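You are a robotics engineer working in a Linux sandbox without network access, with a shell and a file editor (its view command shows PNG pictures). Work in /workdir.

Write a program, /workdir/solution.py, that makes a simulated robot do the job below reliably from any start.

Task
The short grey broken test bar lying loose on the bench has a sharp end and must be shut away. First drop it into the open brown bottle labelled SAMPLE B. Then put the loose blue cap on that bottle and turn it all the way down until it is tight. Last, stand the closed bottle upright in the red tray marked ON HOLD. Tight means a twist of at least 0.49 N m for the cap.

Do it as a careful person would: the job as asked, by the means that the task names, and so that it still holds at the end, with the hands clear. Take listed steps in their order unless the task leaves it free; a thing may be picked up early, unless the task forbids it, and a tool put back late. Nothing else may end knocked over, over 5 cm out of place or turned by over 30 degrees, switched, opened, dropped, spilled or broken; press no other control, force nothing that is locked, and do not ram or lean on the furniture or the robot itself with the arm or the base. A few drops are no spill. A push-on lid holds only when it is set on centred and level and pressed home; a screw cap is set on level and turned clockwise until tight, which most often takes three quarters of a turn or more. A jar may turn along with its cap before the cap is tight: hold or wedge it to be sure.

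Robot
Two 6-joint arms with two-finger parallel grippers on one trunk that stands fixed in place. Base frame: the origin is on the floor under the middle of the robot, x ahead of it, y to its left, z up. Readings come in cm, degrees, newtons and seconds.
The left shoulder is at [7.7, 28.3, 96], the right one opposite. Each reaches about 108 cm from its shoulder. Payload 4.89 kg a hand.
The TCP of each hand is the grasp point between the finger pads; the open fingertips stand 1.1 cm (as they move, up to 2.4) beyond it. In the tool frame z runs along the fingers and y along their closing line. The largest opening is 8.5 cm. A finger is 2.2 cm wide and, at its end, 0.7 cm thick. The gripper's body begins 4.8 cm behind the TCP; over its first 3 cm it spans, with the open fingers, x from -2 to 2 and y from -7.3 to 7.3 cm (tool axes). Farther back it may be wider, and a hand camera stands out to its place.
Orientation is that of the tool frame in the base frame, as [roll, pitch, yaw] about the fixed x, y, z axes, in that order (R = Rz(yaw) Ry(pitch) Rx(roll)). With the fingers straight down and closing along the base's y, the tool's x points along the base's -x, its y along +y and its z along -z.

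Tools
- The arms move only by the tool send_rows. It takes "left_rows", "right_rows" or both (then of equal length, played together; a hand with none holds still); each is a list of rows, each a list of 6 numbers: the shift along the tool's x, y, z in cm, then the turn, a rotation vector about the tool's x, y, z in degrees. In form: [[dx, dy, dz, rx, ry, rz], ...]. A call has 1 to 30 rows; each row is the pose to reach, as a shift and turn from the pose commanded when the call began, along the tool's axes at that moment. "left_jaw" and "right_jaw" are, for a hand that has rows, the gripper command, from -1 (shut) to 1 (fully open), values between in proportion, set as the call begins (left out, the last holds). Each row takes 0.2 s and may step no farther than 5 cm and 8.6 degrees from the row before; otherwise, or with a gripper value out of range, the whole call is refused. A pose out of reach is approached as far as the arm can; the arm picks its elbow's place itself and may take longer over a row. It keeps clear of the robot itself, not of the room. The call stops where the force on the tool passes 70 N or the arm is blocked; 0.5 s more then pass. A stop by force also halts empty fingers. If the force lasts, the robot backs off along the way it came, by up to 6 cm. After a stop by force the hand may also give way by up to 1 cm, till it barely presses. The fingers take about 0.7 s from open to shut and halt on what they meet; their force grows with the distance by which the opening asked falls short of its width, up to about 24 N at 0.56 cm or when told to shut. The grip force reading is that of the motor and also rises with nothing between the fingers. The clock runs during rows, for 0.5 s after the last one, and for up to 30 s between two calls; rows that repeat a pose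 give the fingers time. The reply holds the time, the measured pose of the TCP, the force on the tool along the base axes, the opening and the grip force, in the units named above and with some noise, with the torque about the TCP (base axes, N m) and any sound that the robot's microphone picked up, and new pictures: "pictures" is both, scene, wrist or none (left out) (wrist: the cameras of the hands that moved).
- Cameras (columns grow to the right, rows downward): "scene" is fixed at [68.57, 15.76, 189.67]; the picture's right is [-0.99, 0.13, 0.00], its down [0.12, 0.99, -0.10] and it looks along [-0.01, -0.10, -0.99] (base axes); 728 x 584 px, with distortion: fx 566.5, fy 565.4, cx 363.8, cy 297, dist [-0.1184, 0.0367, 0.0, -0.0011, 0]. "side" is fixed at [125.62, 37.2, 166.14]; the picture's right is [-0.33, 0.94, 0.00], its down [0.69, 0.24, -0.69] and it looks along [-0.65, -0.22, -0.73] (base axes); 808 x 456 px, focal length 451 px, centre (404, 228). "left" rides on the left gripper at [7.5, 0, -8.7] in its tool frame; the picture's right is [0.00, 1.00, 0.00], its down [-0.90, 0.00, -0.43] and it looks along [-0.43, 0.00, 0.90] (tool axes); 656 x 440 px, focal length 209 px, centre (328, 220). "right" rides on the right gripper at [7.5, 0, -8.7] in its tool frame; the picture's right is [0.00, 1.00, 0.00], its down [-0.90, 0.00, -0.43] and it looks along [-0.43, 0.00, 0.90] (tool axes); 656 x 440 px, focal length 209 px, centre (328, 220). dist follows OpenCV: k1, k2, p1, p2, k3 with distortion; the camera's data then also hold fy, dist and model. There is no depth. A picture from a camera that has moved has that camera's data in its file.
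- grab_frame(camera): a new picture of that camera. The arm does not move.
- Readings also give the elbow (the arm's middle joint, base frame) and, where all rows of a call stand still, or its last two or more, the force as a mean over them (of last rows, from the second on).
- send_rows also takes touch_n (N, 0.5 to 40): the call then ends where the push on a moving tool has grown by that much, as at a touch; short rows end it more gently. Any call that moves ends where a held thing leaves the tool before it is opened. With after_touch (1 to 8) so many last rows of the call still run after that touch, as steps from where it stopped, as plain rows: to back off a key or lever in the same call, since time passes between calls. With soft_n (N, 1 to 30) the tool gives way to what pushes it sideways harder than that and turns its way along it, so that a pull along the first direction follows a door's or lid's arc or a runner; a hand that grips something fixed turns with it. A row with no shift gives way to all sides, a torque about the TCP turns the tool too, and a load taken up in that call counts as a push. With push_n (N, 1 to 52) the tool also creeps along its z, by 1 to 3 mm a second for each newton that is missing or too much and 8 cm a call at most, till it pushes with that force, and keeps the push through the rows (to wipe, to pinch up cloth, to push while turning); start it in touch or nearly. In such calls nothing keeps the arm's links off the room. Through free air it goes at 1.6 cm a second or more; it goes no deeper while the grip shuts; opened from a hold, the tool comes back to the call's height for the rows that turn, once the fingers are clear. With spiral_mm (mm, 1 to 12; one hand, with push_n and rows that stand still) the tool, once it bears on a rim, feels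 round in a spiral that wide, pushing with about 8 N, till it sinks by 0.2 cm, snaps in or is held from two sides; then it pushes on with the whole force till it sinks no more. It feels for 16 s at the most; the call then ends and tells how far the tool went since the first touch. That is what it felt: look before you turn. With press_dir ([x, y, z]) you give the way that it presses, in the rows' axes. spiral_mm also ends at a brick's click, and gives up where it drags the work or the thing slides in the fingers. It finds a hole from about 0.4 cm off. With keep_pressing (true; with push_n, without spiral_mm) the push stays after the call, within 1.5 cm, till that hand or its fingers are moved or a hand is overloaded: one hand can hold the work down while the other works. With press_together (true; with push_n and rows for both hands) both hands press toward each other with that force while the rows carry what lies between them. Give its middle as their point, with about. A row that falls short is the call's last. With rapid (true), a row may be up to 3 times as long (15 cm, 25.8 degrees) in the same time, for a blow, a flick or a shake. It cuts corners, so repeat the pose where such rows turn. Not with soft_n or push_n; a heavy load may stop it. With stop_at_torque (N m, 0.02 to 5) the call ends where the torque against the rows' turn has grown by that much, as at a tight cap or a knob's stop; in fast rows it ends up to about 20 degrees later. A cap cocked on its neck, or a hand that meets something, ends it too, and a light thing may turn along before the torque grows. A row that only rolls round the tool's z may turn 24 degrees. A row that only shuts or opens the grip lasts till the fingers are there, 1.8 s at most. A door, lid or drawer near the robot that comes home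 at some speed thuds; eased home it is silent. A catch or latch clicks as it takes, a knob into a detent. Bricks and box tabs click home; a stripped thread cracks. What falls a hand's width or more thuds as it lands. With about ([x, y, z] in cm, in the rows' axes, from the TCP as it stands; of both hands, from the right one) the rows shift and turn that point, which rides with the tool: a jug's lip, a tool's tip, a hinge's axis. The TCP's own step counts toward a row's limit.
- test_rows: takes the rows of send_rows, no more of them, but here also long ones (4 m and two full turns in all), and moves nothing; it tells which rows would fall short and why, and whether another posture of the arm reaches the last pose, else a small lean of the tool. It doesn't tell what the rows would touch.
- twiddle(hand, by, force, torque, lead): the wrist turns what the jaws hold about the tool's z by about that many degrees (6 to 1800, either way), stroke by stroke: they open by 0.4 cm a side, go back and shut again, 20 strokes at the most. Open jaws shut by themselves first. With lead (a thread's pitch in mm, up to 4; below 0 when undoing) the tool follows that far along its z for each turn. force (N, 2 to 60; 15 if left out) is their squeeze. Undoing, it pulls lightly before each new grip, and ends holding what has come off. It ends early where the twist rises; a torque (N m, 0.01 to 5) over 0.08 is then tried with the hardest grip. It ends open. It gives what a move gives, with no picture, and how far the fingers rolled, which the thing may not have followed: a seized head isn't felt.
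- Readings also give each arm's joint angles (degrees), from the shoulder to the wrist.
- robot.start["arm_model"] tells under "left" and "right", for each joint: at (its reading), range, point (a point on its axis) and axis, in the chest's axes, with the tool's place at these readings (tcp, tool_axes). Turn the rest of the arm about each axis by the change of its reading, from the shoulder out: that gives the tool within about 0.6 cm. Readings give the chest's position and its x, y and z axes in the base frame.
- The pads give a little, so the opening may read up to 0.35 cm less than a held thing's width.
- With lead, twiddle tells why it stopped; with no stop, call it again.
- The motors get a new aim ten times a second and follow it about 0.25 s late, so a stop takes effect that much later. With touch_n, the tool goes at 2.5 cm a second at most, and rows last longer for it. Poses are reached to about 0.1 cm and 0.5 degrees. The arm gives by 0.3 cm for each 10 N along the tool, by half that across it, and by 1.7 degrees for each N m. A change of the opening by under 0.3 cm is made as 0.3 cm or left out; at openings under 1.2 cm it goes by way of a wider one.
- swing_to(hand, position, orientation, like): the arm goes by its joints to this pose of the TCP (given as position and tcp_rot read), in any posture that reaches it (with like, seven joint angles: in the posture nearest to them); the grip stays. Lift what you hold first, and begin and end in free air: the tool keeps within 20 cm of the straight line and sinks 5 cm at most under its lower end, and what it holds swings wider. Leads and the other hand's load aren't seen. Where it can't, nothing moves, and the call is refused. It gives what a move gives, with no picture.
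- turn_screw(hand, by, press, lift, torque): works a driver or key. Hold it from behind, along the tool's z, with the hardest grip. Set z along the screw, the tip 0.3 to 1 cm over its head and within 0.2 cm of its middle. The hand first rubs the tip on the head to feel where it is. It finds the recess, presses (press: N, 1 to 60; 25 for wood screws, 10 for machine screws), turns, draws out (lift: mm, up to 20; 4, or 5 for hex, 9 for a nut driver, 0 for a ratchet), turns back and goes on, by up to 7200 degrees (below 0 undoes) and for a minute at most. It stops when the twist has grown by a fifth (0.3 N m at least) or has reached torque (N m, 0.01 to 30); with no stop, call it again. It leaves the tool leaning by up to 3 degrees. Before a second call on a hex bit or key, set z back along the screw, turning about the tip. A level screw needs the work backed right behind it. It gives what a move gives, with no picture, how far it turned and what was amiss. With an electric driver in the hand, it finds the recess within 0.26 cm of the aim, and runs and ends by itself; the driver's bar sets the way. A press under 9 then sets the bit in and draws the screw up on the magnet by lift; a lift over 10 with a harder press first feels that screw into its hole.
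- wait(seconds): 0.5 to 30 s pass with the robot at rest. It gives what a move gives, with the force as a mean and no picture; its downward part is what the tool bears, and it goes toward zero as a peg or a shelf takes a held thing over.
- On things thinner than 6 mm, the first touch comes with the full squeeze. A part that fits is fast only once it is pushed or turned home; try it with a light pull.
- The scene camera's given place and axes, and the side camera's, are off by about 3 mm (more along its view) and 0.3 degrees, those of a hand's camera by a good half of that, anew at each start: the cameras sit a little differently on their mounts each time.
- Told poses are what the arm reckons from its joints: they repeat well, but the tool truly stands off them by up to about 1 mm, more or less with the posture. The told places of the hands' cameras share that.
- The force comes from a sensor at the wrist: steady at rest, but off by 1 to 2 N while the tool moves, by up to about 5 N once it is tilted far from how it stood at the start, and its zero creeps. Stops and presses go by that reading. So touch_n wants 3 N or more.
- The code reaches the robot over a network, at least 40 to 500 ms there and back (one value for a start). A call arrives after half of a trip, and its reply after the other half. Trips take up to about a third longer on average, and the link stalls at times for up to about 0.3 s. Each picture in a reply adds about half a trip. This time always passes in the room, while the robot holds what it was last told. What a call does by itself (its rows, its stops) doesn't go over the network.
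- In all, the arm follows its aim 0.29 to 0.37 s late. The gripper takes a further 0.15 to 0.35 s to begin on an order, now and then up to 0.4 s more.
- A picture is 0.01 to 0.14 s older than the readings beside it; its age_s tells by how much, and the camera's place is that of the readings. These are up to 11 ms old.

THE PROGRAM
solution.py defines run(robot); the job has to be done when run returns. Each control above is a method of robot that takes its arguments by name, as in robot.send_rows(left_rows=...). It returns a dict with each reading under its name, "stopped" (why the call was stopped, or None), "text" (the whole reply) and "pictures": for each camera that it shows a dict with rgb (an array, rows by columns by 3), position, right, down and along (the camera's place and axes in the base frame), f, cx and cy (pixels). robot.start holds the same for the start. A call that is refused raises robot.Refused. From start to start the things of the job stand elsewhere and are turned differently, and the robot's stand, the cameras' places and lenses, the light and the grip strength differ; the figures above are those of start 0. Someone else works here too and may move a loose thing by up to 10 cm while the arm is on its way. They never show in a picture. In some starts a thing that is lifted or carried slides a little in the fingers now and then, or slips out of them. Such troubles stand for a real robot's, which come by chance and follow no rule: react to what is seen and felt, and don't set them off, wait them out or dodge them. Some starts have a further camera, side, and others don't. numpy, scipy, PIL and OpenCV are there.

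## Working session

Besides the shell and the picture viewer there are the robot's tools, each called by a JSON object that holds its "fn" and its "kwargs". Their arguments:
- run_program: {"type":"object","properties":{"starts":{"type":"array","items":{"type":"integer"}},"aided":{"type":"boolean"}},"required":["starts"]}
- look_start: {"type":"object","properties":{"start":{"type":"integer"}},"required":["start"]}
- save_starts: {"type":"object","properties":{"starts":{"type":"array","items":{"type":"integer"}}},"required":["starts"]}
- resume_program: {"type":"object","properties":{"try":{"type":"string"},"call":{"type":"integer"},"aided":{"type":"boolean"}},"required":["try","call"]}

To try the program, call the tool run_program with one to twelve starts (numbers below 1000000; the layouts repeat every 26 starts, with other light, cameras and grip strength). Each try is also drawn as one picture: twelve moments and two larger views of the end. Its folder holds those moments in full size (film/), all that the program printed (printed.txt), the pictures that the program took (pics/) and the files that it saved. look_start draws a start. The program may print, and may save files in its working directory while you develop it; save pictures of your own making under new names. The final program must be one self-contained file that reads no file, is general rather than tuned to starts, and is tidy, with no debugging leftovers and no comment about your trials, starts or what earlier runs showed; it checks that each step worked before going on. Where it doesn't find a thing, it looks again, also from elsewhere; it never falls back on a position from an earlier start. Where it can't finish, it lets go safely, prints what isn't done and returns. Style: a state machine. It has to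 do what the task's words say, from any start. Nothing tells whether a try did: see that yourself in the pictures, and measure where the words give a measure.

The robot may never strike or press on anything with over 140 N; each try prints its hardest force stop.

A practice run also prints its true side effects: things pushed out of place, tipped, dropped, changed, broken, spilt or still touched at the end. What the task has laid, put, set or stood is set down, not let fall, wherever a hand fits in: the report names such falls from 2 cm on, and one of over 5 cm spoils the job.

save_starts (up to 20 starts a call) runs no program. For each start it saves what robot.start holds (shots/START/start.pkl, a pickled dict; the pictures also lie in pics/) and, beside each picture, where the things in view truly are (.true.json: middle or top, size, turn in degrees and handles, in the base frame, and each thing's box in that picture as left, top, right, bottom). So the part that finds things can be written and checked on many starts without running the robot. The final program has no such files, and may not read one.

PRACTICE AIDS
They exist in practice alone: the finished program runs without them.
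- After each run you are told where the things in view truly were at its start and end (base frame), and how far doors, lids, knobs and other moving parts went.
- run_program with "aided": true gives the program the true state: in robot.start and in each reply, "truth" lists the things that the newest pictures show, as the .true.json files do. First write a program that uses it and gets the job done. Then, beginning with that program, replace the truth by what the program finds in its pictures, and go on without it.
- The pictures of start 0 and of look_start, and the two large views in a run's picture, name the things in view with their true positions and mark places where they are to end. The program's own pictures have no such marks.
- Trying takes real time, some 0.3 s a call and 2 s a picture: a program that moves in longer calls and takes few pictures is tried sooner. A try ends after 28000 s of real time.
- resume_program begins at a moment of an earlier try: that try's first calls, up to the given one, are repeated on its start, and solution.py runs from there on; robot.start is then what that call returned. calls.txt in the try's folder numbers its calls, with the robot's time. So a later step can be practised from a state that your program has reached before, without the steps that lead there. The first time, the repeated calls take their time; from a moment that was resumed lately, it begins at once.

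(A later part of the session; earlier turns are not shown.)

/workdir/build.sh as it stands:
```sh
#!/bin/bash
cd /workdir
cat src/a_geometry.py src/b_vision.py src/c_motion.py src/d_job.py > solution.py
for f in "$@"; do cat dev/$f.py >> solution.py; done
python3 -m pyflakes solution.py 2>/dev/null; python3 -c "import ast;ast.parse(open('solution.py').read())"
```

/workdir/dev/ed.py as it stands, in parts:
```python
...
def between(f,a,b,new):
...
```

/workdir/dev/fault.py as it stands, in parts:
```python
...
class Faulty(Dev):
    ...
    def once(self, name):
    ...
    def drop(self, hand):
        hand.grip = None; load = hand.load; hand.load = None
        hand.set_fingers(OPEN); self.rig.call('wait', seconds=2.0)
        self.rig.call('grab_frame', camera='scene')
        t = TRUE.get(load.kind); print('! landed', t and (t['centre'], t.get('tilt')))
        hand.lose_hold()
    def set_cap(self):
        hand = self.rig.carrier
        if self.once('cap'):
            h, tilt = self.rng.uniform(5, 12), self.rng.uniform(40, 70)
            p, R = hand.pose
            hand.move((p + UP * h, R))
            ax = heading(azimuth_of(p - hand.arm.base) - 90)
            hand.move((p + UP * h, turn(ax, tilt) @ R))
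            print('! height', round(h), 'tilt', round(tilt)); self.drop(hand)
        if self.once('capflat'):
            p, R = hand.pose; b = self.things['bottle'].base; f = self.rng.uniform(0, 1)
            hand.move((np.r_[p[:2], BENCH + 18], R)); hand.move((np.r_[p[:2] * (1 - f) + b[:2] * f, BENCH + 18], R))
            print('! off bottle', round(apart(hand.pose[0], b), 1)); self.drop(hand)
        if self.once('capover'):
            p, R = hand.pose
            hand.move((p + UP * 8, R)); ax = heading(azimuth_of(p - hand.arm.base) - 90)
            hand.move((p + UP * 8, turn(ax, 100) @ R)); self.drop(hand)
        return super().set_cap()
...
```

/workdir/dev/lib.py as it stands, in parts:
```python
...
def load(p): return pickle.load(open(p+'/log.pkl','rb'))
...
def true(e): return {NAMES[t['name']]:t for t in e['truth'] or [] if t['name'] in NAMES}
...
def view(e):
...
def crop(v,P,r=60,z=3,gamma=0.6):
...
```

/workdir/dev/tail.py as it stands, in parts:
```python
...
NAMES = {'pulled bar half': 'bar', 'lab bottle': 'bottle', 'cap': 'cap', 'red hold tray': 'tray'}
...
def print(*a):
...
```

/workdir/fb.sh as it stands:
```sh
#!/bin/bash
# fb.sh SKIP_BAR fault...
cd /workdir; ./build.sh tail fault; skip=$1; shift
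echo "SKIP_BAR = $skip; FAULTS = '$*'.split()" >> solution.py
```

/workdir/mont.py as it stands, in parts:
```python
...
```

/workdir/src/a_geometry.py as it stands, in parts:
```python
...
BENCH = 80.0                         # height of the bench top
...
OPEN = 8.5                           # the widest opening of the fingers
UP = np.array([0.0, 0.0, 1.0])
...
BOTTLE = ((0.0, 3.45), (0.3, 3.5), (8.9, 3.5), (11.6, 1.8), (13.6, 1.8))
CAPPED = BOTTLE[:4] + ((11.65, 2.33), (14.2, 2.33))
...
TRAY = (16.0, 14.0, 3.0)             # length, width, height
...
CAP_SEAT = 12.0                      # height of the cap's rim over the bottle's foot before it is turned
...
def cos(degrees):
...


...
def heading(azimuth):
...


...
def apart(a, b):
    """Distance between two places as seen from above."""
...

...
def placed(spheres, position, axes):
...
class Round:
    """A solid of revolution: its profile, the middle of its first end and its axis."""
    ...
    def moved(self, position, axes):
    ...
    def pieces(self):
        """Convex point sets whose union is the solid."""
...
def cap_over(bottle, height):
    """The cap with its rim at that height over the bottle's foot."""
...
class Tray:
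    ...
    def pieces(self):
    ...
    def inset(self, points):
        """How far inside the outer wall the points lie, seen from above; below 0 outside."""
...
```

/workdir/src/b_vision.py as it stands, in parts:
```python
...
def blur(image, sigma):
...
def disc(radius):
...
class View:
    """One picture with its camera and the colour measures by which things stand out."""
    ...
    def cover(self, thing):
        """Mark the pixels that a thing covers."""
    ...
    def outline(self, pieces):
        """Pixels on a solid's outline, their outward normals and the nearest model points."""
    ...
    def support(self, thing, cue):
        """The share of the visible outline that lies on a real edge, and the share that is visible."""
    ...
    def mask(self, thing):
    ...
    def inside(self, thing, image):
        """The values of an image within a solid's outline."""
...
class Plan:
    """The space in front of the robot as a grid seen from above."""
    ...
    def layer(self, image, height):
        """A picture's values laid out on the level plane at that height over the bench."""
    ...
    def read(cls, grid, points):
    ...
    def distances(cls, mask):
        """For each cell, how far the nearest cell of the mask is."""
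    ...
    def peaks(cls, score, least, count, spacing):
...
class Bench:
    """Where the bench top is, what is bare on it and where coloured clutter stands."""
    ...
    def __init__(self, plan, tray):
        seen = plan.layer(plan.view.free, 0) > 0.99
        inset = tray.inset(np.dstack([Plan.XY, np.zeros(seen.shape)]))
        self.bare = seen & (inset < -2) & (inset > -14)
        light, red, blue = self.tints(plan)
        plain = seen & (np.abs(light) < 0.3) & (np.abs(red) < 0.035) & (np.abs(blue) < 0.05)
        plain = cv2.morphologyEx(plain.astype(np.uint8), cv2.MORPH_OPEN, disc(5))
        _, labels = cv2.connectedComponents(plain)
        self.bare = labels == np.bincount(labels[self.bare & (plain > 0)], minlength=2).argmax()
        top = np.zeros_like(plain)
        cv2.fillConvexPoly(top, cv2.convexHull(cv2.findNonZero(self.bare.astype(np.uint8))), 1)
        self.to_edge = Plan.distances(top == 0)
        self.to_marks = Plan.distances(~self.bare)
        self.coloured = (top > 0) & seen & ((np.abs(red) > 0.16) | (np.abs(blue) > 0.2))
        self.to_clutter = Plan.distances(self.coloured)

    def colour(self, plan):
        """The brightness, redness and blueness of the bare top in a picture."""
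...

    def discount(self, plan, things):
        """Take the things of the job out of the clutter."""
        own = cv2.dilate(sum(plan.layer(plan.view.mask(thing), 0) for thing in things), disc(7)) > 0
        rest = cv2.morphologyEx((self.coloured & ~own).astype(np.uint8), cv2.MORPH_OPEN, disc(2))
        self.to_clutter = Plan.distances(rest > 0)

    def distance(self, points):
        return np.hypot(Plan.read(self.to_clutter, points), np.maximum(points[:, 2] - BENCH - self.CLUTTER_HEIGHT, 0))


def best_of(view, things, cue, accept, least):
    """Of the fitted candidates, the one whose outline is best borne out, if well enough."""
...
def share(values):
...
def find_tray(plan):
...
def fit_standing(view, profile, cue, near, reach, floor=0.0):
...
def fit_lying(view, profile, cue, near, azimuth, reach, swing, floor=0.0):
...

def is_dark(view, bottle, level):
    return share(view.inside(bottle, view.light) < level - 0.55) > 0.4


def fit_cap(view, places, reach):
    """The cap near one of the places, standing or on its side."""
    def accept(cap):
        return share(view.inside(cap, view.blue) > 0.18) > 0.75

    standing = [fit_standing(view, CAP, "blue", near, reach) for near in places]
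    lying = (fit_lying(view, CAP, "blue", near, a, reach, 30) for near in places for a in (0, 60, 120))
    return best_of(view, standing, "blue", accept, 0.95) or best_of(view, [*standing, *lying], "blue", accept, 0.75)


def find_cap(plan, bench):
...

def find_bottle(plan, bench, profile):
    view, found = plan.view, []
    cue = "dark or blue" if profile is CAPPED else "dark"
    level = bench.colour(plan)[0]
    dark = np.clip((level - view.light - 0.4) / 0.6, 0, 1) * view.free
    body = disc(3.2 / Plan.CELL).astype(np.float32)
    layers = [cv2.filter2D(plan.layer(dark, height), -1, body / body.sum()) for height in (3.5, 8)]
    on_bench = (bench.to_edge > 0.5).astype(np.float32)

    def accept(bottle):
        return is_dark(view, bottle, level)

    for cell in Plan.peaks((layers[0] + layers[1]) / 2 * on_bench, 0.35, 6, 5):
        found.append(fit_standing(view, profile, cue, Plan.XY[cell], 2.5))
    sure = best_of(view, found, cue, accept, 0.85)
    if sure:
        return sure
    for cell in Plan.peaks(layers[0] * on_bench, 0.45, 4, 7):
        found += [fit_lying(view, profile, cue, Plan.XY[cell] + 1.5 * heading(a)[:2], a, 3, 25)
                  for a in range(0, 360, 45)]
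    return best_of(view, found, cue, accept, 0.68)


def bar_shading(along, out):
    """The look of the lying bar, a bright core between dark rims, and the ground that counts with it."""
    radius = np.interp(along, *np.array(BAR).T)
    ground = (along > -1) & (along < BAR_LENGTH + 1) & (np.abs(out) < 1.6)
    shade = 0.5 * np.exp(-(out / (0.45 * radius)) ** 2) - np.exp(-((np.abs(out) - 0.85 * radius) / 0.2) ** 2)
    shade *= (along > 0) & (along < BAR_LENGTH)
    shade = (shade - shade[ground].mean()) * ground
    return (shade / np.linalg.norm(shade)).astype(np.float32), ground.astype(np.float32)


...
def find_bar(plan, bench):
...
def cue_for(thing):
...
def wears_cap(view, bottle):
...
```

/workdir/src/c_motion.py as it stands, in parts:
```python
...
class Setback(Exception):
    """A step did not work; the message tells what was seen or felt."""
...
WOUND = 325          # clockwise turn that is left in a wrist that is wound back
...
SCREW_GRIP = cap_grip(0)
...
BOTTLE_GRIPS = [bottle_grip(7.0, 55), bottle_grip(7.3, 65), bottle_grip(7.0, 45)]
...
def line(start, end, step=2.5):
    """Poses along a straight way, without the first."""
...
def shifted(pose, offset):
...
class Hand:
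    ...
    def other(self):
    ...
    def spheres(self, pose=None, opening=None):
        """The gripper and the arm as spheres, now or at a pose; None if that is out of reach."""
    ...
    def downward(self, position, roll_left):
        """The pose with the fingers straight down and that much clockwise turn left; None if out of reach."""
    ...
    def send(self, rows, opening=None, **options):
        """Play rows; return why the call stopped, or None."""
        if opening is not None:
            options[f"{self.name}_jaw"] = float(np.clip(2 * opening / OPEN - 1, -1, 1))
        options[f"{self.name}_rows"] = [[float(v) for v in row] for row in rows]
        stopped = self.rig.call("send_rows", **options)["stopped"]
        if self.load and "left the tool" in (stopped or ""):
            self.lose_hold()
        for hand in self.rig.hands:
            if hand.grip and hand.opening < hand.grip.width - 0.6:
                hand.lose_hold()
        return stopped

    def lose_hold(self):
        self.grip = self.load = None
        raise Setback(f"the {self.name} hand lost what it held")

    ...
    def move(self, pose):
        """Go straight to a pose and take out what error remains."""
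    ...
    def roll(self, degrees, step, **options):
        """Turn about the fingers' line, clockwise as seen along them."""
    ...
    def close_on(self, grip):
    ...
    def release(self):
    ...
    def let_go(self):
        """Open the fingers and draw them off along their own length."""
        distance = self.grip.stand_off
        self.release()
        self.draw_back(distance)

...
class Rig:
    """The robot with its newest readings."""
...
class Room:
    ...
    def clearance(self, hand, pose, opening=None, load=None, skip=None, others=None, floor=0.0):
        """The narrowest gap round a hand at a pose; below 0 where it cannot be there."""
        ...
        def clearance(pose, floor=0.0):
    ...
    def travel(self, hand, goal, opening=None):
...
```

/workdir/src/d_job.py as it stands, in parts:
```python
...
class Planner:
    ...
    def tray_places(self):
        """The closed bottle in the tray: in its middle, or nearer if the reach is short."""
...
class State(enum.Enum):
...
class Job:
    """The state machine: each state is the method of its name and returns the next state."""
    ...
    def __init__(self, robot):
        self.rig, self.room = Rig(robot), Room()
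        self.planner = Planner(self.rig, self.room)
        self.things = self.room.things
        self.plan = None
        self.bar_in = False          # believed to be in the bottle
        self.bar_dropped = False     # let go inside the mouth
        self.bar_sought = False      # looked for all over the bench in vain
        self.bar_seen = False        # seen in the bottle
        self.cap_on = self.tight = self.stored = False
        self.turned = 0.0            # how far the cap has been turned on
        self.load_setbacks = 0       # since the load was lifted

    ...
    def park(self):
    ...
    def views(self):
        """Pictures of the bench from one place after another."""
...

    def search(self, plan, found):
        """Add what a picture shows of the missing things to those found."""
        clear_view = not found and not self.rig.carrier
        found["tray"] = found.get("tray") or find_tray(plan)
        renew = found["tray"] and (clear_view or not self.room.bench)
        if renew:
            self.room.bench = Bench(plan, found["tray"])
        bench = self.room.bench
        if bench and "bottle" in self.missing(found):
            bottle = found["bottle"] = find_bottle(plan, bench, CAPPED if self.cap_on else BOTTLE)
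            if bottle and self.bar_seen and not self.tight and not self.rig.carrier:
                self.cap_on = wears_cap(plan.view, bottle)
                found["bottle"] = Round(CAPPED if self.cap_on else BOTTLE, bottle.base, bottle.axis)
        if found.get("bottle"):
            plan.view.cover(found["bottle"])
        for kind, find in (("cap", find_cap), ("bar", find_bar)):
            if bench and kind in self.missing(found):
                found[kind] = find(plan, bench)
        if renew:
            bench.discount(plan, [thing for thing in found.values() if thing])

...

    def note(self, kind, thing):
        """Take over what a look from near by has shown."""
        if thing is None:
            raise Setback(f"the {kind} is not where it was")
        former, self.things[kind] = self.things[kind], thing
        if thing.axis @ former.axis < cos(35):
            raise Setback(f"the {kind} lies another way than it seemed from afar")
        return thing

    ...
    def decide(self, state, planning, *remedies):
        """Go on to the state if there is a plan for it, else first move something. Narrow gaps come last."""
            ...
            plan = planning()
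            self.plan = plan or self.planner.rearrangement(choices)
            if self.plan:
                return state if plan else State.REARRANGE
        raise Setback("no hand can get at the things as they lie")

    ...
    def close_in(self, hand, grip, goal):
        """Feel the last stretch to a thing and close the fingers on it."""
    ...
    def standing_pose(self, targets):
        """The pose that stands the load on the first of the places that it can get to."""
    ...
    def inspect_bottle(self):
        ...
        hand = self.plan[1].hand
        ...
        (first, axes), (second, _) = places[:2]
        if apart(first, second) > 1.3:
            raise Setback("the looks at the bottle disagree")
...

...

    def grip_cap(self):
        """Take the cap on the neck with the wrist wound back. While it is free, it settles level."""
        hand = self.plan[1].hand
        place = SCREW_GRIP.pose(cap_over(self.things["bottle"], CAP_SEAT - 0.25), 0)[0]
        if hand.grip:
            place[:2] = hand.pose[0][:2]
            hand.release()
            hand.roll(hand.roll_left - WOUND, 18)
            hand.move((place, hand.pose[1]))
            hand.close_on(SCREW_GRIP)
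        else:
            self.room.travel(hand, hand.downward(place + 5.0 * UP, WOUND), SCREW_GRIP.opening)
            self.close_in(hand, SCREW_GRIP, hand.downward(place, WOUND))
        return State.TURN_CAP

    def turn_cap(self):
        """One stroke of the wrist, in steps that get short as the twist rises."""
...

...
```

View /workdir/v/a.png

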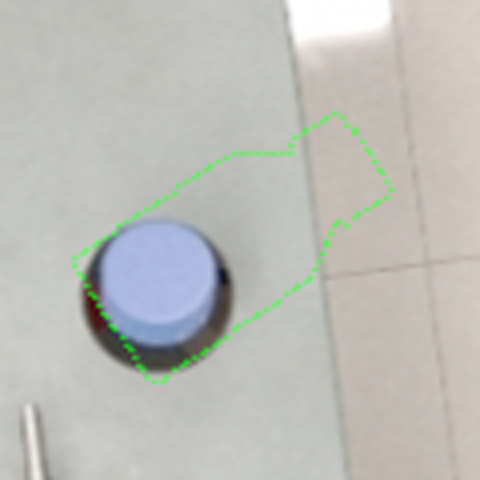

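```bash
cd /workdir && cat >> dev/lib.py <<'E'
class Still:
    class Refused(Exception): pass
    def __init__(s,st): s.start=st
def rebuild(path,n):
    """A Job in the state of log entry n (bench from the last survey picture)."""
    L=load(path); s=int(path.split('start')[1])%26
    st=pickle.load(open(f'/workdir/shots/{s}/start.pkl','rb')); J=Job(Still(st)); e=L[n]
    J.rig.readings.update(e['readings'])
    sv=[x for x in L[:n+1] if 'scene' in x['pictures'] and 'survey' in x['who']][-1]
    nxt=[x for x in L[sv['n']+1:] if 'survey' not in x['who']]; nxt=nxt[0] if nxt else sv
    J.room.tray=Tray(*nxt['tray']); p=Plan(view(sv)); J.room.bench=Bench(p,J.room.tray)
    J.room.bench.discount(p,[J.room.tray]+[Round(*t) for t in nxt['things'].values()])
    J.things.update({k:Round(*t) for k,t in e['things'].items()})
    for h in J.rig.hands:
        if h.name in e['loads']: h.load=Round(*e['loads'][h.name])
    return J,L
E
python3 - <<'E'
from dev.lib import *
J,L=rebuild('runs/019_start23',188); self=J; hand=J.rig.carrier; hand.grip=BOTTLE_GRIPS[0]; tray=J.room.tray
goal = self.standing_pose(self.planner.tray_places())
way = line((np.r_[hand.pose[0][:2], goal[0][2]], hand.pose[1]), goal, 1.0)
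for pose in way[::3]:
    p=shifted(pose,1.2*UP); sp=np.vstack([hand.spheres(p),placed(hand.load.spheres(),*p)])
    print(p[0],round(self.room.clearance(hand,p,load=hand.load),2),round((J.room.bench.distance(sp[:,:3])-sp[:,3]).min(),2),round((tray.distance(sp[:,:3])-sp[:,3]).min(),2))
c=Plan.XY[J.room.bench.to_clutter==0]; print(c[np.argsort(np.linalg.norm(c-[84,5],axis=1))[:3]])
E
```

```text
[82.59  0.73 88.91] 8.01 23.67 8.01
[84.16  3.19 88.91] 5.21 21.23 5.21
[85.72  5.65 88.91] 2.42 18.98 2.42
[87.29  8.11 88.91] 0.0 16.57 0.0
[88.86 10.57 88.91] 0.0 14.15 0.0
[90.42 13.03 88.91] 0.03 11.79 0.03
[91.99 15.49 88.91] 1.34 9.81 1.34
[93.56 17.95 88.91] 3.1 8.09 3.1
[[90.5  29.75]
 [89.75 30.  ]
 [90.75 29.75]]
```

```bash
cd /workdir && python3 - <<'E'
from dev.lib import *
J,L=rebuild('runs/019_start23',188); self=J; hand=J.rig.carrier; hand.grip=BOTTLE_GRIPS[0]; tray=J.room.tray
for e in L[186:191]: print(e['n'],e['control'],e['who'][:6], e['args'], list(e['things']), np.array(e['readings']['left_position']))
goal = self.standing_pose(self.planner.tray_places())
way = line((np.r_[hand.pose[0][:2], goal[0][2]], hand.pose[1]), goal, 1.0)
outside = [shifted(pose, 1.2 * UP) for pose in way if tray.inset(hand.load.moved(*pose).base) < 0]
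print(len(way),len(outside),[round(self.room.clearance(hand, pose, load=hand.load),1) for pose in outside])
E
sed -n '/^TAKE_BOTTLE/,$p' runs/019_start23/dev.txt | tail -14 | cut -c1-150; sed -n 186,192p runs/019_start23/calls.txt
```

```text
186 send_rows ['send', 'set_fingers', 'close_on', 'close_in', 'take', 'pick_up'] {'left_jaw': -1.0} ['bottle'] [82.03 -0.06 87.31]
187 send_rows ['send', 'follow', 'go', 'pick_up', 'take_bottle', 'wrapped'] {} [] [82.07 -0.09 88.26]
188 grab_frame ['view', 'store_bottle', 'store_bottle', 'wrapped', 'attempt', 'attempt'] {'camera': 'scene'} [] [82.07 -0.09 88.26]
189 grab_frame ['view', 'store_bottle', 'store_bottle', 'wrapped', 'attempt', 'attempt'] {'camera': 'side'} [] [82.07 -0.09 88.26]
190 send_rows ['send', 'follow', 'go', 'travel', 'set_down', 'store_bottle'] {} [] [93.6  17.97 92.48]
22 13 [np.float64(8.0), np.float64(7.1), np.float64(6.1), np.float64(5.2), np.float64(4.3), np.float64(3.4), np.float64(2.4), np.float64(1.5), np.float64(0.6), np.float64(0.0), np.float64(0.0), np.float64(0.0), np.float64(0.0)]
TAKE_BOTTLE
   refit 182 mind_bottle bottle err [ 0.21 -0.15  0.3 ] was [0.1  0.06 0.3 ] [array([0.87, 1.  ])]
   refit 184 take bottle err [ 0.42 -0.23  0.3 ] was [0.1  0.06 0.3 ] [array([0.89, 1.  ])]
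STORE_BOTTLE
   slid [ 0.44 -0.29  0.25]
   tray 190 [0. 0. 0.] [1. 1.]
SURVEY
   t 445.2 n 196 {'bottle': ([94.3, 17.6, 87.1], [0.0, 0.0, 1.0])} tray [93.96 17.85] cap_on True
CHOOSE
   plan [('left', 55, 7.0, -29), ([94.0, 17.8, 87.5], [0.0, 0.0, 1.0])]
REPORT
Done: put the bar into the bottle.
Done: turn the cap tight.
Done: stand the bottle in the red tray.
186 424.3 s send_rows
187 426.7 s send_rows
188 428.0 s send_rows
189 428.2 s grab_frame
190 428.4 s grab_frame
191 432.4 s send_rows
192 435.9 s send_rows
```

```bash
cd /workdir && python3 - <<'E'
from dev.ed import *
between('V','def is_dark','def fit_cap','')
between('V','def find_bottle','def bar_shading','''def find_bottle(plan, bench, profile):
    """The bottle, standing unless it fits clearly better lying."""
    view = plan.view
    cue = "dark or blue" if profile is CAPPED else "dark"
    level = bench.colour(plan)[0]
    dark, blue = view.light < level - 0.55, view.blue > 0.18
    shade = np.maximum(np.clip((level - view.light - 0.4) / 0.6, 0, 1), 0.5 * blue) * view.free
    body = disc(3.2 / Plan.CELL).astype(np.float32)
    layers = [cv2.filter2D(plan.layer(shade, height), -1, body / body.sum()) for height in (3.5, 8)]
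    on_bench = (bench.to_edge > 0.5).astype(np.float32)

    def accept(bottle):
        return share(view.inside(bottle, dark)) > 0.2 and share(view.inside(bottle, dark | blue)) > 0.45

    standing = [fit_standing(view, profile, cue, Plan.XY[cell], 2.5)
                for cell in Plan.peaks((layers[0] + layers[1]) / 2 * on_bench, 0.35, 10, 5)]
    lying = (fit_lying(view, profile, cue, Plan.XY[cell] + 1.5 * heading(a)[:2], a, 3, 25)
             for cell in Plan.peaks(layers[0] * on_bench, 0.52, 4, 7) for a in range(0, 360, 45))
    return best_of(view, standing, cue, accept, 0.85) or best_of(view, [*standing, *lying], cue, accept, 0.68)


''')
sub('V','''        seen = plan.layer(plan.view.free, 0) > 0.99
        inset''','''        self.plan = plan
        seen = plan.layer(plan.view.free, 0) > 0.99
        inset''')
between('V','    def discount','    def distance(self, points):\n        return np.hypot(Plan','''    def discount(self, things):
        """Take the things of the job out of the clutter."""
        own = sum(self.plan.layer(self.plan.view.mask(thing), 0) for thing in things)
        self.coloured &= cv2.dilate(own, disc(7)) == 0
        rest = cv2.morphologyEx(self.coloured.astype(np.uint8), cv2.MORPH_OPEN, disc(2))
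        self.to_clutter = Plan.distances(rest > 0)

''')
between('J','    def search(self','    def note(self','''    def believable(self, thing):
        """The thing, unless looks from near by have twice shown that it is not there."""
        refuted = [other for other in self.refuted if thing and other.kind == thing.kind
                   and apart(other.middle, thing.middle) < 1.0 and other.axis @ thing.axis > cos(20)]
        return thing if len(refuted) < 2 else None

    def search(self, plan, found):
        """Add what a picture shows of the missing things to those found."""
        clear_view = not found and not self.rig.carrier
        found["tray"] = found.get("tray") or find_tray(plan)
        if found["tray"] and (clear_view or not self.room.bench):
            self.room.bench = Bench(plan, found["tray"])
        bench = self.room.bench
        if not bench:
            return
        if "bottle" in self.missing(found):
            bottle = found["bottle"] = self.believable(find_bottle(plan, bench, CAPPED if self.cap_on else BOTTLE))
            if bottle and self.bar_seen and not self.tight and not self.rig.carrier:
                self.cap_on = wears_cap(plan.view, bottle)
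                found["bottle"] = Round(CAPPED if self.cap_on else BOTTLE, bottle.base, bottle.axis)
        if found.get("bottle"):
            plan.view.cover(found["bottle"])
        for kind, find in (("cap", find_cap), ("bar", find_bar)):
            if kind in self.missing(found):
                found[kind] = self.believable(find(plan, bench))

    def survey(self):
        """Clear the view and find all that the job still needs."""
        self.park()
        found = {}
        for view in self.views():
            self.search(Plan(view), found)
            if not self.missing(found):
                break
        self.park()
        missing = self.missing(found)
        found = {kind: thing for kind, thing in found.items() if thing and not (kind == "cap" and self.cap_on)}
        if found:
            self.room.bench.discount(found.values())
        cap, known = found.get("cap"), self.things.get("cap")
        if cap and known and apart(cap.middle, known.middle) < 2.0:      # its posture shows better from near by
            found["cap"] = known.moved((cap.middle - known.middle) * [1, 1, 0], np.eye(3))
        self.room.tray = found.pop("tray", self.room.tray)
        if missing == ["bar"] and not self.refuted:                      # it may be in the bottle
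            self.bar_in = self.bar_sought = True
            missing = []
        if not missing:
            self.things.clear()
        self.things.update(found)
        if not missing:
            return State.CHOOSE
        self.refuted.clear()
        if self.rig.carrier:
            return State.PUT_DOWN
        raise Setback("I do not find the " + " or the ".join(missing))

''')
sub('J','''        if thing is None:
            raise Setback(f"the {kind} is not where it was")''','''        if thing is None:
            self.refuted.append(self.things[kind])
            raise Setback(f"the {kind} is not where it was")''')
sub('J','''        self.load_setbacks = 0       # since''','''        self.refuted = []            # things as they seemed from afar, but not from near by
        self.load_setbacks = 0       # since''')
sub('J','if apart(first, second) > 1.3:','if apart(first, second) > 2.0:')
between('J','    def grip_cap','    def turn_cap','''    def grip_cap(self):
        """Take the cap on the neck with the wrist wound back. A pinch crosswise first centres a cocked one."""
        hand = self.plan[1].hand
        place = SCREW_GRIP.pose(cap_over(self.things["bottle"], CAP_SEAT - 0.25), 0)[0]
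        if not hand.grip:
            self.room.travel(hand, hand.downward(place + 5.0 * UP, WOUND - 90), OPEN)
            self.close_in(hand, SCREW_GRIP, hand.downward(place, WOUND - 90))
        place[:2] = hand.pose[0][:2]
        hand.release()
        hand.roll(hand.roll_left - WOUND, 18)
        hand.move((place, hand.pose[1]))
        hand.close_on(SCREW_GRIP)
        return State.TURN_CAP

''')
sub('M','''        self.grip = self.load = None
        raise Setback(f"the {self.name} hand lost''','''        self.release()
        raise Setback(f"the {self.name} hand lost''')
sub('F','''        hand.grip = None; load = hand.load; hand.load = None
''','''        grip = hand.grip; hand.grip = None; load = hand.load; hand.load = None
''')
sub('F','''        hand.lose_hold()
''','''        hand.grip = grip; hand.lose_hold()
''')
sub('F','''        if self.once('capover'):''','''        if self.once('capneck'):
            p, R = hand.pose; b = self.things['bottle'].base; o = self.rng.normal(0, 0.35, 2)
            hand.move((np.r_[p[:2], BENCH + 18], R)); hand.move((np.r_[b[:2] + o, BENCH + 18], R)); hand.move((np.r_[b[:2] + o, BENCH + 16.6], R))
            print('! off bottle', o); self.drop(hand)
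        if self.once('capover'):''')
sub('dev/lib.py','discount(p,[','discount([')
E
cat > dev/t_find.py <<'E'
# offline: the finders on every logged survey picture, against the truth
import sys; sys.path.insert(0,'/workdir')
from dev.lib import *
tot=collections.Counter()
for p in sorted(sum((glob.glob(f'runs/{r}_*') for r in sys.argv[1:]),[])):
    L=load(p); bench=None; last={}
    for e in L:
        if e['control']!='grab_frame' or 'survey' not in e['who'] or 'park' in e['who']: continue
        cam=list(e['pictures'])[0]; t=true(e)
        key=(cam,str([t[k]['centre'] for k in sorted(t)]))
        if key in last or 'bottle' not in t or t['bottle']['centre'][2]<0: continue
        last[key]=1; plan=Plan(view(e))
        if cam=='scene' and (not e['loads'] or not bench):
            tr=find_tray(plan)
            if not tr: print(p,e['n'],'NO TRAY'); continue
            bench=Bench(plan,tr)
        if cam not in('scene','side') or 'bottle' in [Round(*l).kind for l in e['loads'].values()]: continue
        b=e['things'].get('bottle'); prof=CAPPED if b and b[0]==CAPPED else BOTTLE
        t0=time.time(); f=find_bottle(plan,bench,prof); T=t['bottle']; tot[cam]+=1
        if f is None or apart(f.middle,T['centre'])>1.6 or f.upright!=(T['tilt']<45):
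            tot[cam+' bad']+=1; print(p,e['n'],cam,'capped' if prof is CAPPED else '',T['centre'],T['tilt'],f and (f.middle,f.axis,np.round(plan.view.support(f,cue_for(f)),2)))
print(tot)
E
./build.sh; (OMP_NUM_THREADS=1 python3 dev/t_find.py 016 017 018 > /tmp/f1.txt 2>&1 &) ; OMP_NUM_THREADS=1 timeout 550 python3 dev/t_find.py 019; cat /tmp/f1.txt
```

```text
runs/019_start23 163 scene  [71.5, 0.3, 83.5] 90 (array([72.65, -0.9 , 86.8 ]), array([0., 0., 1.]), array([0.73, 1.  ]))
runs/019_start24 185 scene  [100.5, 15.8, 84.5] 84 (array([101.26,  16.38,  86.8 ]), array([0., 0., 1.]), array([0.72, 1.  ]))
Counter({'scene': 25, 'side': 3, 'scene bad': 2})
```

```bash
cd /workdir && python3 - <<'E'
from dev.ed import *
sub('dev/t_find.py',"b=e['things'].get('bottle'); prof=CAPPED if b and b[0]==CAPPED else BOTTLE","prof=CAPPED if any(x['things'].get('bottle',[0])[0]==CAPPED for x in L[:e['n']+1]) else BOTTLE")
E
cat /tmp/f1.txt; OMP_NUM_THREADS=1 timeout 550 python3 dev/t_find.py 019 018; cat /tmp/f1.txt; ./fb.sh True capneck
```

```text
Counter({'scene': 54, 'side': 9})
runs/018_start10 144 scene  [81.4, 9.0, 86.8] 0 None
runs/018_start13 123 side  [66.6, -12.2, 86.8] 0 (array([ 62.91, -12.52,  83.5 ]), array([-1.  ,  0.05,  0.  ]), array([0.8, 1. ]))
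runs/018_start7 131 side  [76.2, 2.5, 86.8] 0 (array([74.2 , -0.66, 83.5 ]), array([-0.44, -0.9 ,  0.  ]), array([0.7, 1. ]))
runs/018_start7 143 side  [77.5, 2.9, 86.8] 0 (array([75.57, -0.24, 83.5 ]), array([-0.43, -0.9 ,  0.  ]), array([0.71, 1.  ]))
Counter({'scene': 78, 'side': 8, 'side bad': 3, 'scene bad': 1})
```

{"fn": "run_program", "kwargs": {"starts": [0,7,15,21], "aided": true}}

```text
start 0: the program ran to its end; ended at 541 s after 230 calls; force stops 0; side effects: none; picture: runs/020_start0/film.png
truly, at the start (base frame, cm): pulled bar half middle [75.0, 22.1, 80.8], turned 90.0 degrees; lab bottle middle [68.3, 13.1, 86.8], turned -1.0 degrees; red hold tray middle [93.3, 13.9, 81.5], turned -5.0 degrees
truly, at the end (base frame, cm): pulled bar half middle [75.3, 22.3, 80.8], turned 96.0 degrees; lab bottle middle [91.7, 14.7, 87.2], turned 1.0 degrees; red hold tray middle [93.3, 13.9, 81.5], turned -5.0 degrees
truly, parts that move: third gauging bench drawer slides from 0 (shut) to 380 (open) mm: 0 at the start, 0 to 0 on the way, 0 at the end; fourth gauging bench top drawer slides from 0 (shut) to 380 (open) mm: 0 at the start, 0 to 0 on the way, 0 at the end; fourth gauging bench middle drawer slides from 0 (shut) to 380 (open) mm: 0 at the start, 0 to 0 on the way, 0 at the end
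24 ! FAULT capneck
26 Setback in set_cap: the right hand lost what it held.
79 Setback in take_cap: the cap lies another way than it seemed from afar.
95 Setback in rearrange: the left hand lost what it held.
115 Setback in take_cap: the cap lies another way than it seemed from afar.

start 7: the program ran to its end; ended at 381 s after 166 calls; force stops 0; side effects: none; picture: runs/020_start7/film.png
truly, at the start (base frame, cm): pulled bar half middle [75.0, 12.0, 80.8], turned 90.0 degrees; lab bottle middle [72.5, 1.2, 86.8], turned 170.0 degrees; red hold tray middle [102.5, 4.5, 81.5], turned 152.0 degrees; cap middle [77.0, -15.0, 81.3], turned 90.0 degrees
truly, at the end (base frame, cm): pulled bar half middle [75.0, 12.1, 80.8], turned 90.0 degrees; lab bottle middle [101.3, 5.1, 87.2], turned 178.0 degrees; red hold tray middle [102.5, 4.5, 81.5], turned 152.0 degrees
truly, parts that move: third gauging bench drawer slides from 0 (shut) to 380 (open) mm: 0 at the start, 0 to 0 on the way, 0 at the end; fourth gauging bench top drawer slides from 0 (shut) to 380 (open) mm: 0 at the start, 0 to 0 on the way, 0 at the end; fourth gauging bench middle drawer slides from 0 (shut) to 380 (open) mm: 0 at the start, 0 to 0 on the way, 0 at the end
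24 ! FAULT capneck
27 ! off bottle [0.33 0.54]
30 ! landed ([85.7, 21.2, 81.3], 180)
31 Setback in set_cap: the right hand lost what it held.
52 Setback in take_cap: the cap lies another way than it seemed from afar.

start 15: the program ran to its end; ended at 236 s after 112 calls; force stops 0; side effects: none; picture: runs/020_start15/film.png
truly, at the start (base frame, cm): pulled bar half middle [75.0, 17.0, 80.8], turned 90.0 degrees; lab bottle middle [67.6, -17.2, 86.8], turned 97.0 degrees; red hold tray middle [100.1, 6.1, 81.5], turned 86.0 degrees
truly, at the end (base frame, cm): pulled bar half middle [75.0, 17.0, 80.8], turned 90.0 degrees; lab bottle middle [100.5, 6.6, 87.2], turned 102.0 degrees; red hold tray middle [100.1, 6.1, 81.5], turned 86.0 degrees
truly, parts that move: fourth gauging bench top drawer slides from 0 (shut) to 380 (open) mm: 0 at the start, 0 to 0 on the way, 0 at the end; fourth gauging bench middle drawer slides from 0 (shut) to 380 (open) mm: 0 at the start, 0 to 0 on the way, 0 at the end; third gauging bench drawer slides from 0 (shut) to 380 (open) mm: 0 at the start, 0 to 0 on the way, 0 at the end
25 ! FAULT capneck
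28 ! off bottle [-0.05 -0.26]
31 ! landed ([67.6, -17.3, 93.3], 0)
32 Setback in set_cap: the right hand lost what it held.

start 21: the program ran to its end; ended at 580 s after 275 calls; force stops 0; side effects: lab bottle/cap on the floor; picture: runs/020_start21/film.png
truly, at the start (base frame, cm): pulled bar half middle [80.0, 22.0, 80.8], turned 90.0 degrees; lab bottle middle [72.6, 9.9, 86.8], turned 9.0 degrees; red hold tray middle [100.7, 12.5, 81.5], turned -47.0 degrees
truly, at the end (base frame, cm): pulled bar half middle [80.0, 22.0, 80.8], turned 90.0 degrees; lab bottle middle [72.6, 9.9, 86.8], turned 9.0 degrees; red hold tray middle [100.7, 12.5, 81.5], turned -47.0 degrees
truly, parts that move: third gauging bench drawer slides from 0 (shut) to 380 (open) mm: 0 at the start, 0 to 0 on the way, 0 at the end; fourth gauging bench top drawer slides from 0 (shut) to 380 (open) mm: 0 at the start, 0 to 0 on the way, 0 at the end; fourth gauging bench middle drawer slides from 0 (shut) to 380 (open) mm: 0 at the start, 0 to 0 on the way, 0 at the end
25 ! FAULT capneck
28 ! off bottle [-0.22 -0.65]
31 ! landed ([72.5, 9.2, 95.4], 0)
32 Setback in set_cap: the right hand lost what it held.
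51 Setback in survey: I do not find the cap.
65 Setback in survey: I do not find the cap.
79 Setback in survey: I do not find the cap.
93 Setback in survey: I do not find the cap.
107 Setback in survey: I do not find the cap.
121 Setback in survey: I do not find the cap.
135 Setback in survey: I do not find the cap.
149 Setback in survey: I do not find the cap.
163 Setback in survey: I do not find the cap.
177 Setback in survey: I do not find the cap.
191 Setback in survey: I do not find the cap.
205 Setback in survey: I do not find the cap.
219 Setback in survey: I do not find the cap.
233 Setback in survey: I do not find the cap.
247 Setback in survey: I do not find the cap.
261 Setback in survey: I do not find the cap.
275 Setback in survey: I do not find the cap.
275 Not done: turn the cap tight.
275 Not done: stand the bottle in the red tray.
```

```bash
cd /workdir && python3 - <<'E'
from dev.lib import *
L=load('runs/020_start21')
for e in L[28:38]: print(e['n'],e['who'][1:5],[(k,v['centre'],v.get('tilt')) for k,v in true(e).items() if k in('cap','bottle')], e['readings']['right_gripper_width'], e['readings']['right_position'])
ims=[]
for p,n in (('018_start10',144),('018_start13',123),('018_start7',131),('018_start7',143)):
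    L=load('runs/'+p); e=L[n]; v=view(e); T=true(e)['bottle']['centre']
    f=fit_standing(v,CAPPED,'dark or blue',T,2.0); print(p,f.middle-T,v.support(f,'dark or blue'))
    sc=[x for x in L[:n+1] if 'scene' in x['pictures']][-1]; pl=Plan(view(sc)); bench=Bench(pl,find_tray(pl)); level=bench.colour(Plan(v))[0]
    print('  dark',share(v.inside(f,v.light<level-0.55)),share(v.inside(f,(v.light<level-0.55)|(v.blue>0.18))),'edge',Plan.read(bench.to_edge,f.base))
    im=v.picture['rgb'].copy(); px,_,_=v.outline(f.pieces())
    for u in px[::2]: im[int(u[1]),int(u[0])]=(0,255,0)
    v.picture['rgb']=im; ims.append(crop(v,T,r=50,z=3,gamma=0.8))
cv2.imwrite('v/a.png',np.hstack(ims))
E
```

```text
28 ['set_fingers', 'drop', 'set_cap', 'wrapped'] [('bottle', [72.6, 9.9, 86.8], 0)] 8.53 [72.24, 9.32, 96.61]
29 ['set_cap', 'wrapped', 'attempt', 'attempt'] [('bottle', [72.6, 9.9, 86.8], 0)] 8.53 [72.24, 9.32, 96.61]
30 ['set_cap', 'wrapped', 'attempt', 'attempt'] [('bottle', [72.6, 9.9, 86.8], 0)] 8.53 [72.24, 9.32, 96.61]
31 ['set_fingers', 'release', 'lose_hold', 'drop'] [('bottle', [72.6, 9.9, 86.8], 0)] 6.45 [72.24, 9.32, 96.61]
32 ['set_fingers', 'release', 'let_go', 'recover'] [('bottle', [72.6, 9.9, 86.8], 0)] 6.45 [72.24, 9.32, 96.61]
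33 ['follow', 'go', 'draw_back', 'let_go'] [('bottle', [72.6, 9.9, 86.8], 0)] 6.45 [72.24, 9.32, 96.61]
34 ['follow', 'go', 'travel', 'park'] [('bottle', [72.6, 9.9, 86.8], 0)] 8.53 [51.22, -24.48, 110.66]
35 ['follow', 'go', 'travel', 'park'] [('bottle', [72.6, 9.9, 86.8], 0)] 8.53 [39.95, -42.0, 114.99]
36 ['follow', 'go', 'travel', 'park'] [('bottle', [72.6, 9.9, 86.8], 0)] 8.53 [39.97, -42.0, 114.99]
37 ['views', 'survey', 'survey', 'wrapped'] [('bottle', [72.6, 9.9, 86.8], 0)] 8.53 [39.97, -42.0, 114.99]
018_start10 [0.03 0.14 0.3 ] (0.8652177453041077, 1.0)
  dark 0.4816053511705686 0.9204013377926421 edge 21.5
018_start13 [ 0.12 -0.44  0.3 ] (0.8750451803207397, 1.0)
  dark 0.5851624231782265 0.7967515364354697 edge 7.5
018_start7 [-0.47 -0.08  0.3 ] (0.9195093512535095, 1.0)
  dark 0.4920814479638009 0.7720588235294118 edge 16.75
018_start7 [-0.4  0.   0.3] (0.9220133423805237, 1.0)
  dark 0.5173184357541899 0.7932960893854749 edge 18.0
```

View /workdir/v/a.png

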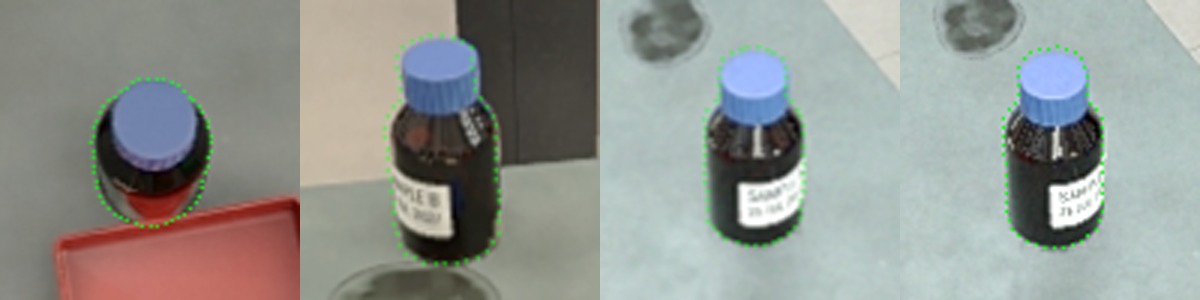

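```bash
cd /workdir && python3 - <<'E'
from dev.ed import *
between('V','def find_bottle','def bar_shading','''def find_bottle(plan, bench, profile):
    """The bottle, standing unless it fits clearly better lying."""
    view = plan.view
    cue = "dark or blue" if profile is CAPPED else "dark"
    level = bench.colour(plan)[0]
    dark, blue = view.light < level - 0.55, view.blue > 0.18
    shade = np.maximum(np.clip((level - view.light - 0.3) / 0.5, 0, 1), blue) * view.free

    def blobs(heights, count):
        """Places over which the picture is shaded at these heights, and more so than round about."""
        layers = [plan.layer(shade, height) for height in heights]
        score = sum(blur(layer, 1.6 / Plan.CELL) - 0.7 * blur(layer, 5 / Plan.CELL) for layer in layers) / len(heights)
        return [Plan.XY[cell] for cell in Plan.peaks(score * (bench.to_edge > 0.5), 0.2, count, 4)]

    def accept(bottle):
        return share(view.inside(bottle, dark)) > 0.2 and share(view.inside(bottle, dark | blue)) > 0.45

    standing = [fit_standing(view, profile, cue, near, 3.0) for near in blobs((1.5, 7, 12), 12)]
    lying = (fit_lying(view, profile, cue, near + 1.5 * heading(a)[:2], a, 3, 25)
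             for near in blobs((3.5,), 6) for a in range(0, 360, 45))
    return best_of(view, standing, cue, accept, 0.82) or best_of(view, [*standing, *lying], cue, accept, 0.68)


''')
E
cat > dev/t_scene.py <<'E'
# offline: the finders on the saved starts, scene and side cameras
import sys,json; sys.path.insert(0,'/workdir')
from dev.lib import *
tot=collections.Counter(); tt=[]
for s in range(int(sys.argv[1]),int(sys.argv[2])):
    st=pickle.load(open(f'shots/{s}/start.pkl','rb')); rig=Rig(Still(st)); sp=np.vstack([h.spheres() for h in rig.hands])
    T={}
    for f in glob.glob(f'shots/{s}/pics/*.true.json'):
        j=json.load(open(f))
        for t in (j['things'] if isinstance(j,dict) else j):
            if t['name'] in NAMES: T[NAMES[t['name']]]=np.array(t.get('centre') or t.get('middle'))
    bench=None
    for cam in rig.fixed_cameras:
        t0=time.time(); plan=Plan(View(st['pictures'][cam],sp)); F={'tray':find_tray(plan)}
        bench=bench or F['tray'] and Bench(plan,F['tray'])
        if not bench: print(s,cam,'no tray'); continue
        F['bottle']=find_bottle(plan,bench,BOTTLE)
        if F['bottle']: plan.view.cover(F['bottle'])
        F['cap']=find_cap(plan,bench); F['bar']=find_bar(plan,bench); tt.append(time.time()-t0)
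        for k,f in F.items():
            r='miss' if f is None else 'ok' if k not in T or (apart(f.middle,T[k])<1.7 and (k=='tray' or (f.upright if k!='bar' else f.axis[1]<-0.95))) else 'WRONG'
            tot[cam,k,r]+=1
            if r=='WRONG' or (r=='miss' and cam=='scene'): print(s,cam,k,r,T.get(k),f and (f.middle,getattr(f,'axis',0)))
print({k:v for k,v in sorted(tot.items())},'time',np.mean(tt),np.max(tt))
E
./build.sh; (OMP_NUM_THREADS=1 python3 dev/t_scene.py 0 40 > /tmp/f1.txt 2>&1 &) ; OMP_NUM_THREADS=1 timeout 550 python3 dev/t_find.py 016 017 018 019 020; cat /tmp/f1.txt
```

```text
Counter({'scene': 117, 'side': 12})
```

```bash
cd /workdir && cat /tmp/f1.txt | tail -50; ps aux | grep python | head; wc -l src/* solution.py
```

```text
1 side bar WRONG [75.  22.  80.8] (array([75.09, 19.45, 80.75]), array([ 0., -1.,  0.]))
3 side bar WRONG [75.  22.  80.8] (array([75.02, 25.5 , 80.75]), array([0., 1., 0.]))
10 side bar WRONG [75.  22.  80.8] (array([75.66, 20.2 , 80.75]), array([ 0.01, -1.  ,  0.  ]))
{('scene', 'bar', 'ok'): 40, ('scene', 'bottle', 'ok'): 40, ('scene', 'cap', 'ok'): 40, ('scene', 'tray', 'ok'): 40, ('side', 'bar', 'WRONG'): 3, ('side', 'bar', 'miss'): 1, ('side', 'bar', 'ok'): 36, ('side', 'bottle', 'ok'): 40, ('side', 'cap', 'miss'): 2, ('side', 'cap', 'ok'): 38, ('side', 'tray', 'ok'): 40} time 2.3853958904743195 3.377089738845825
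agent     5246  0.0  0.0   4320  2676 ?        S    01:10   0:00 grep python
   278 src/a_geometry.py
   468 src/b_vision.py
   353 src/c_motion.py
   622 src/d_job.py
  1721 solution.py
  3442 total
```

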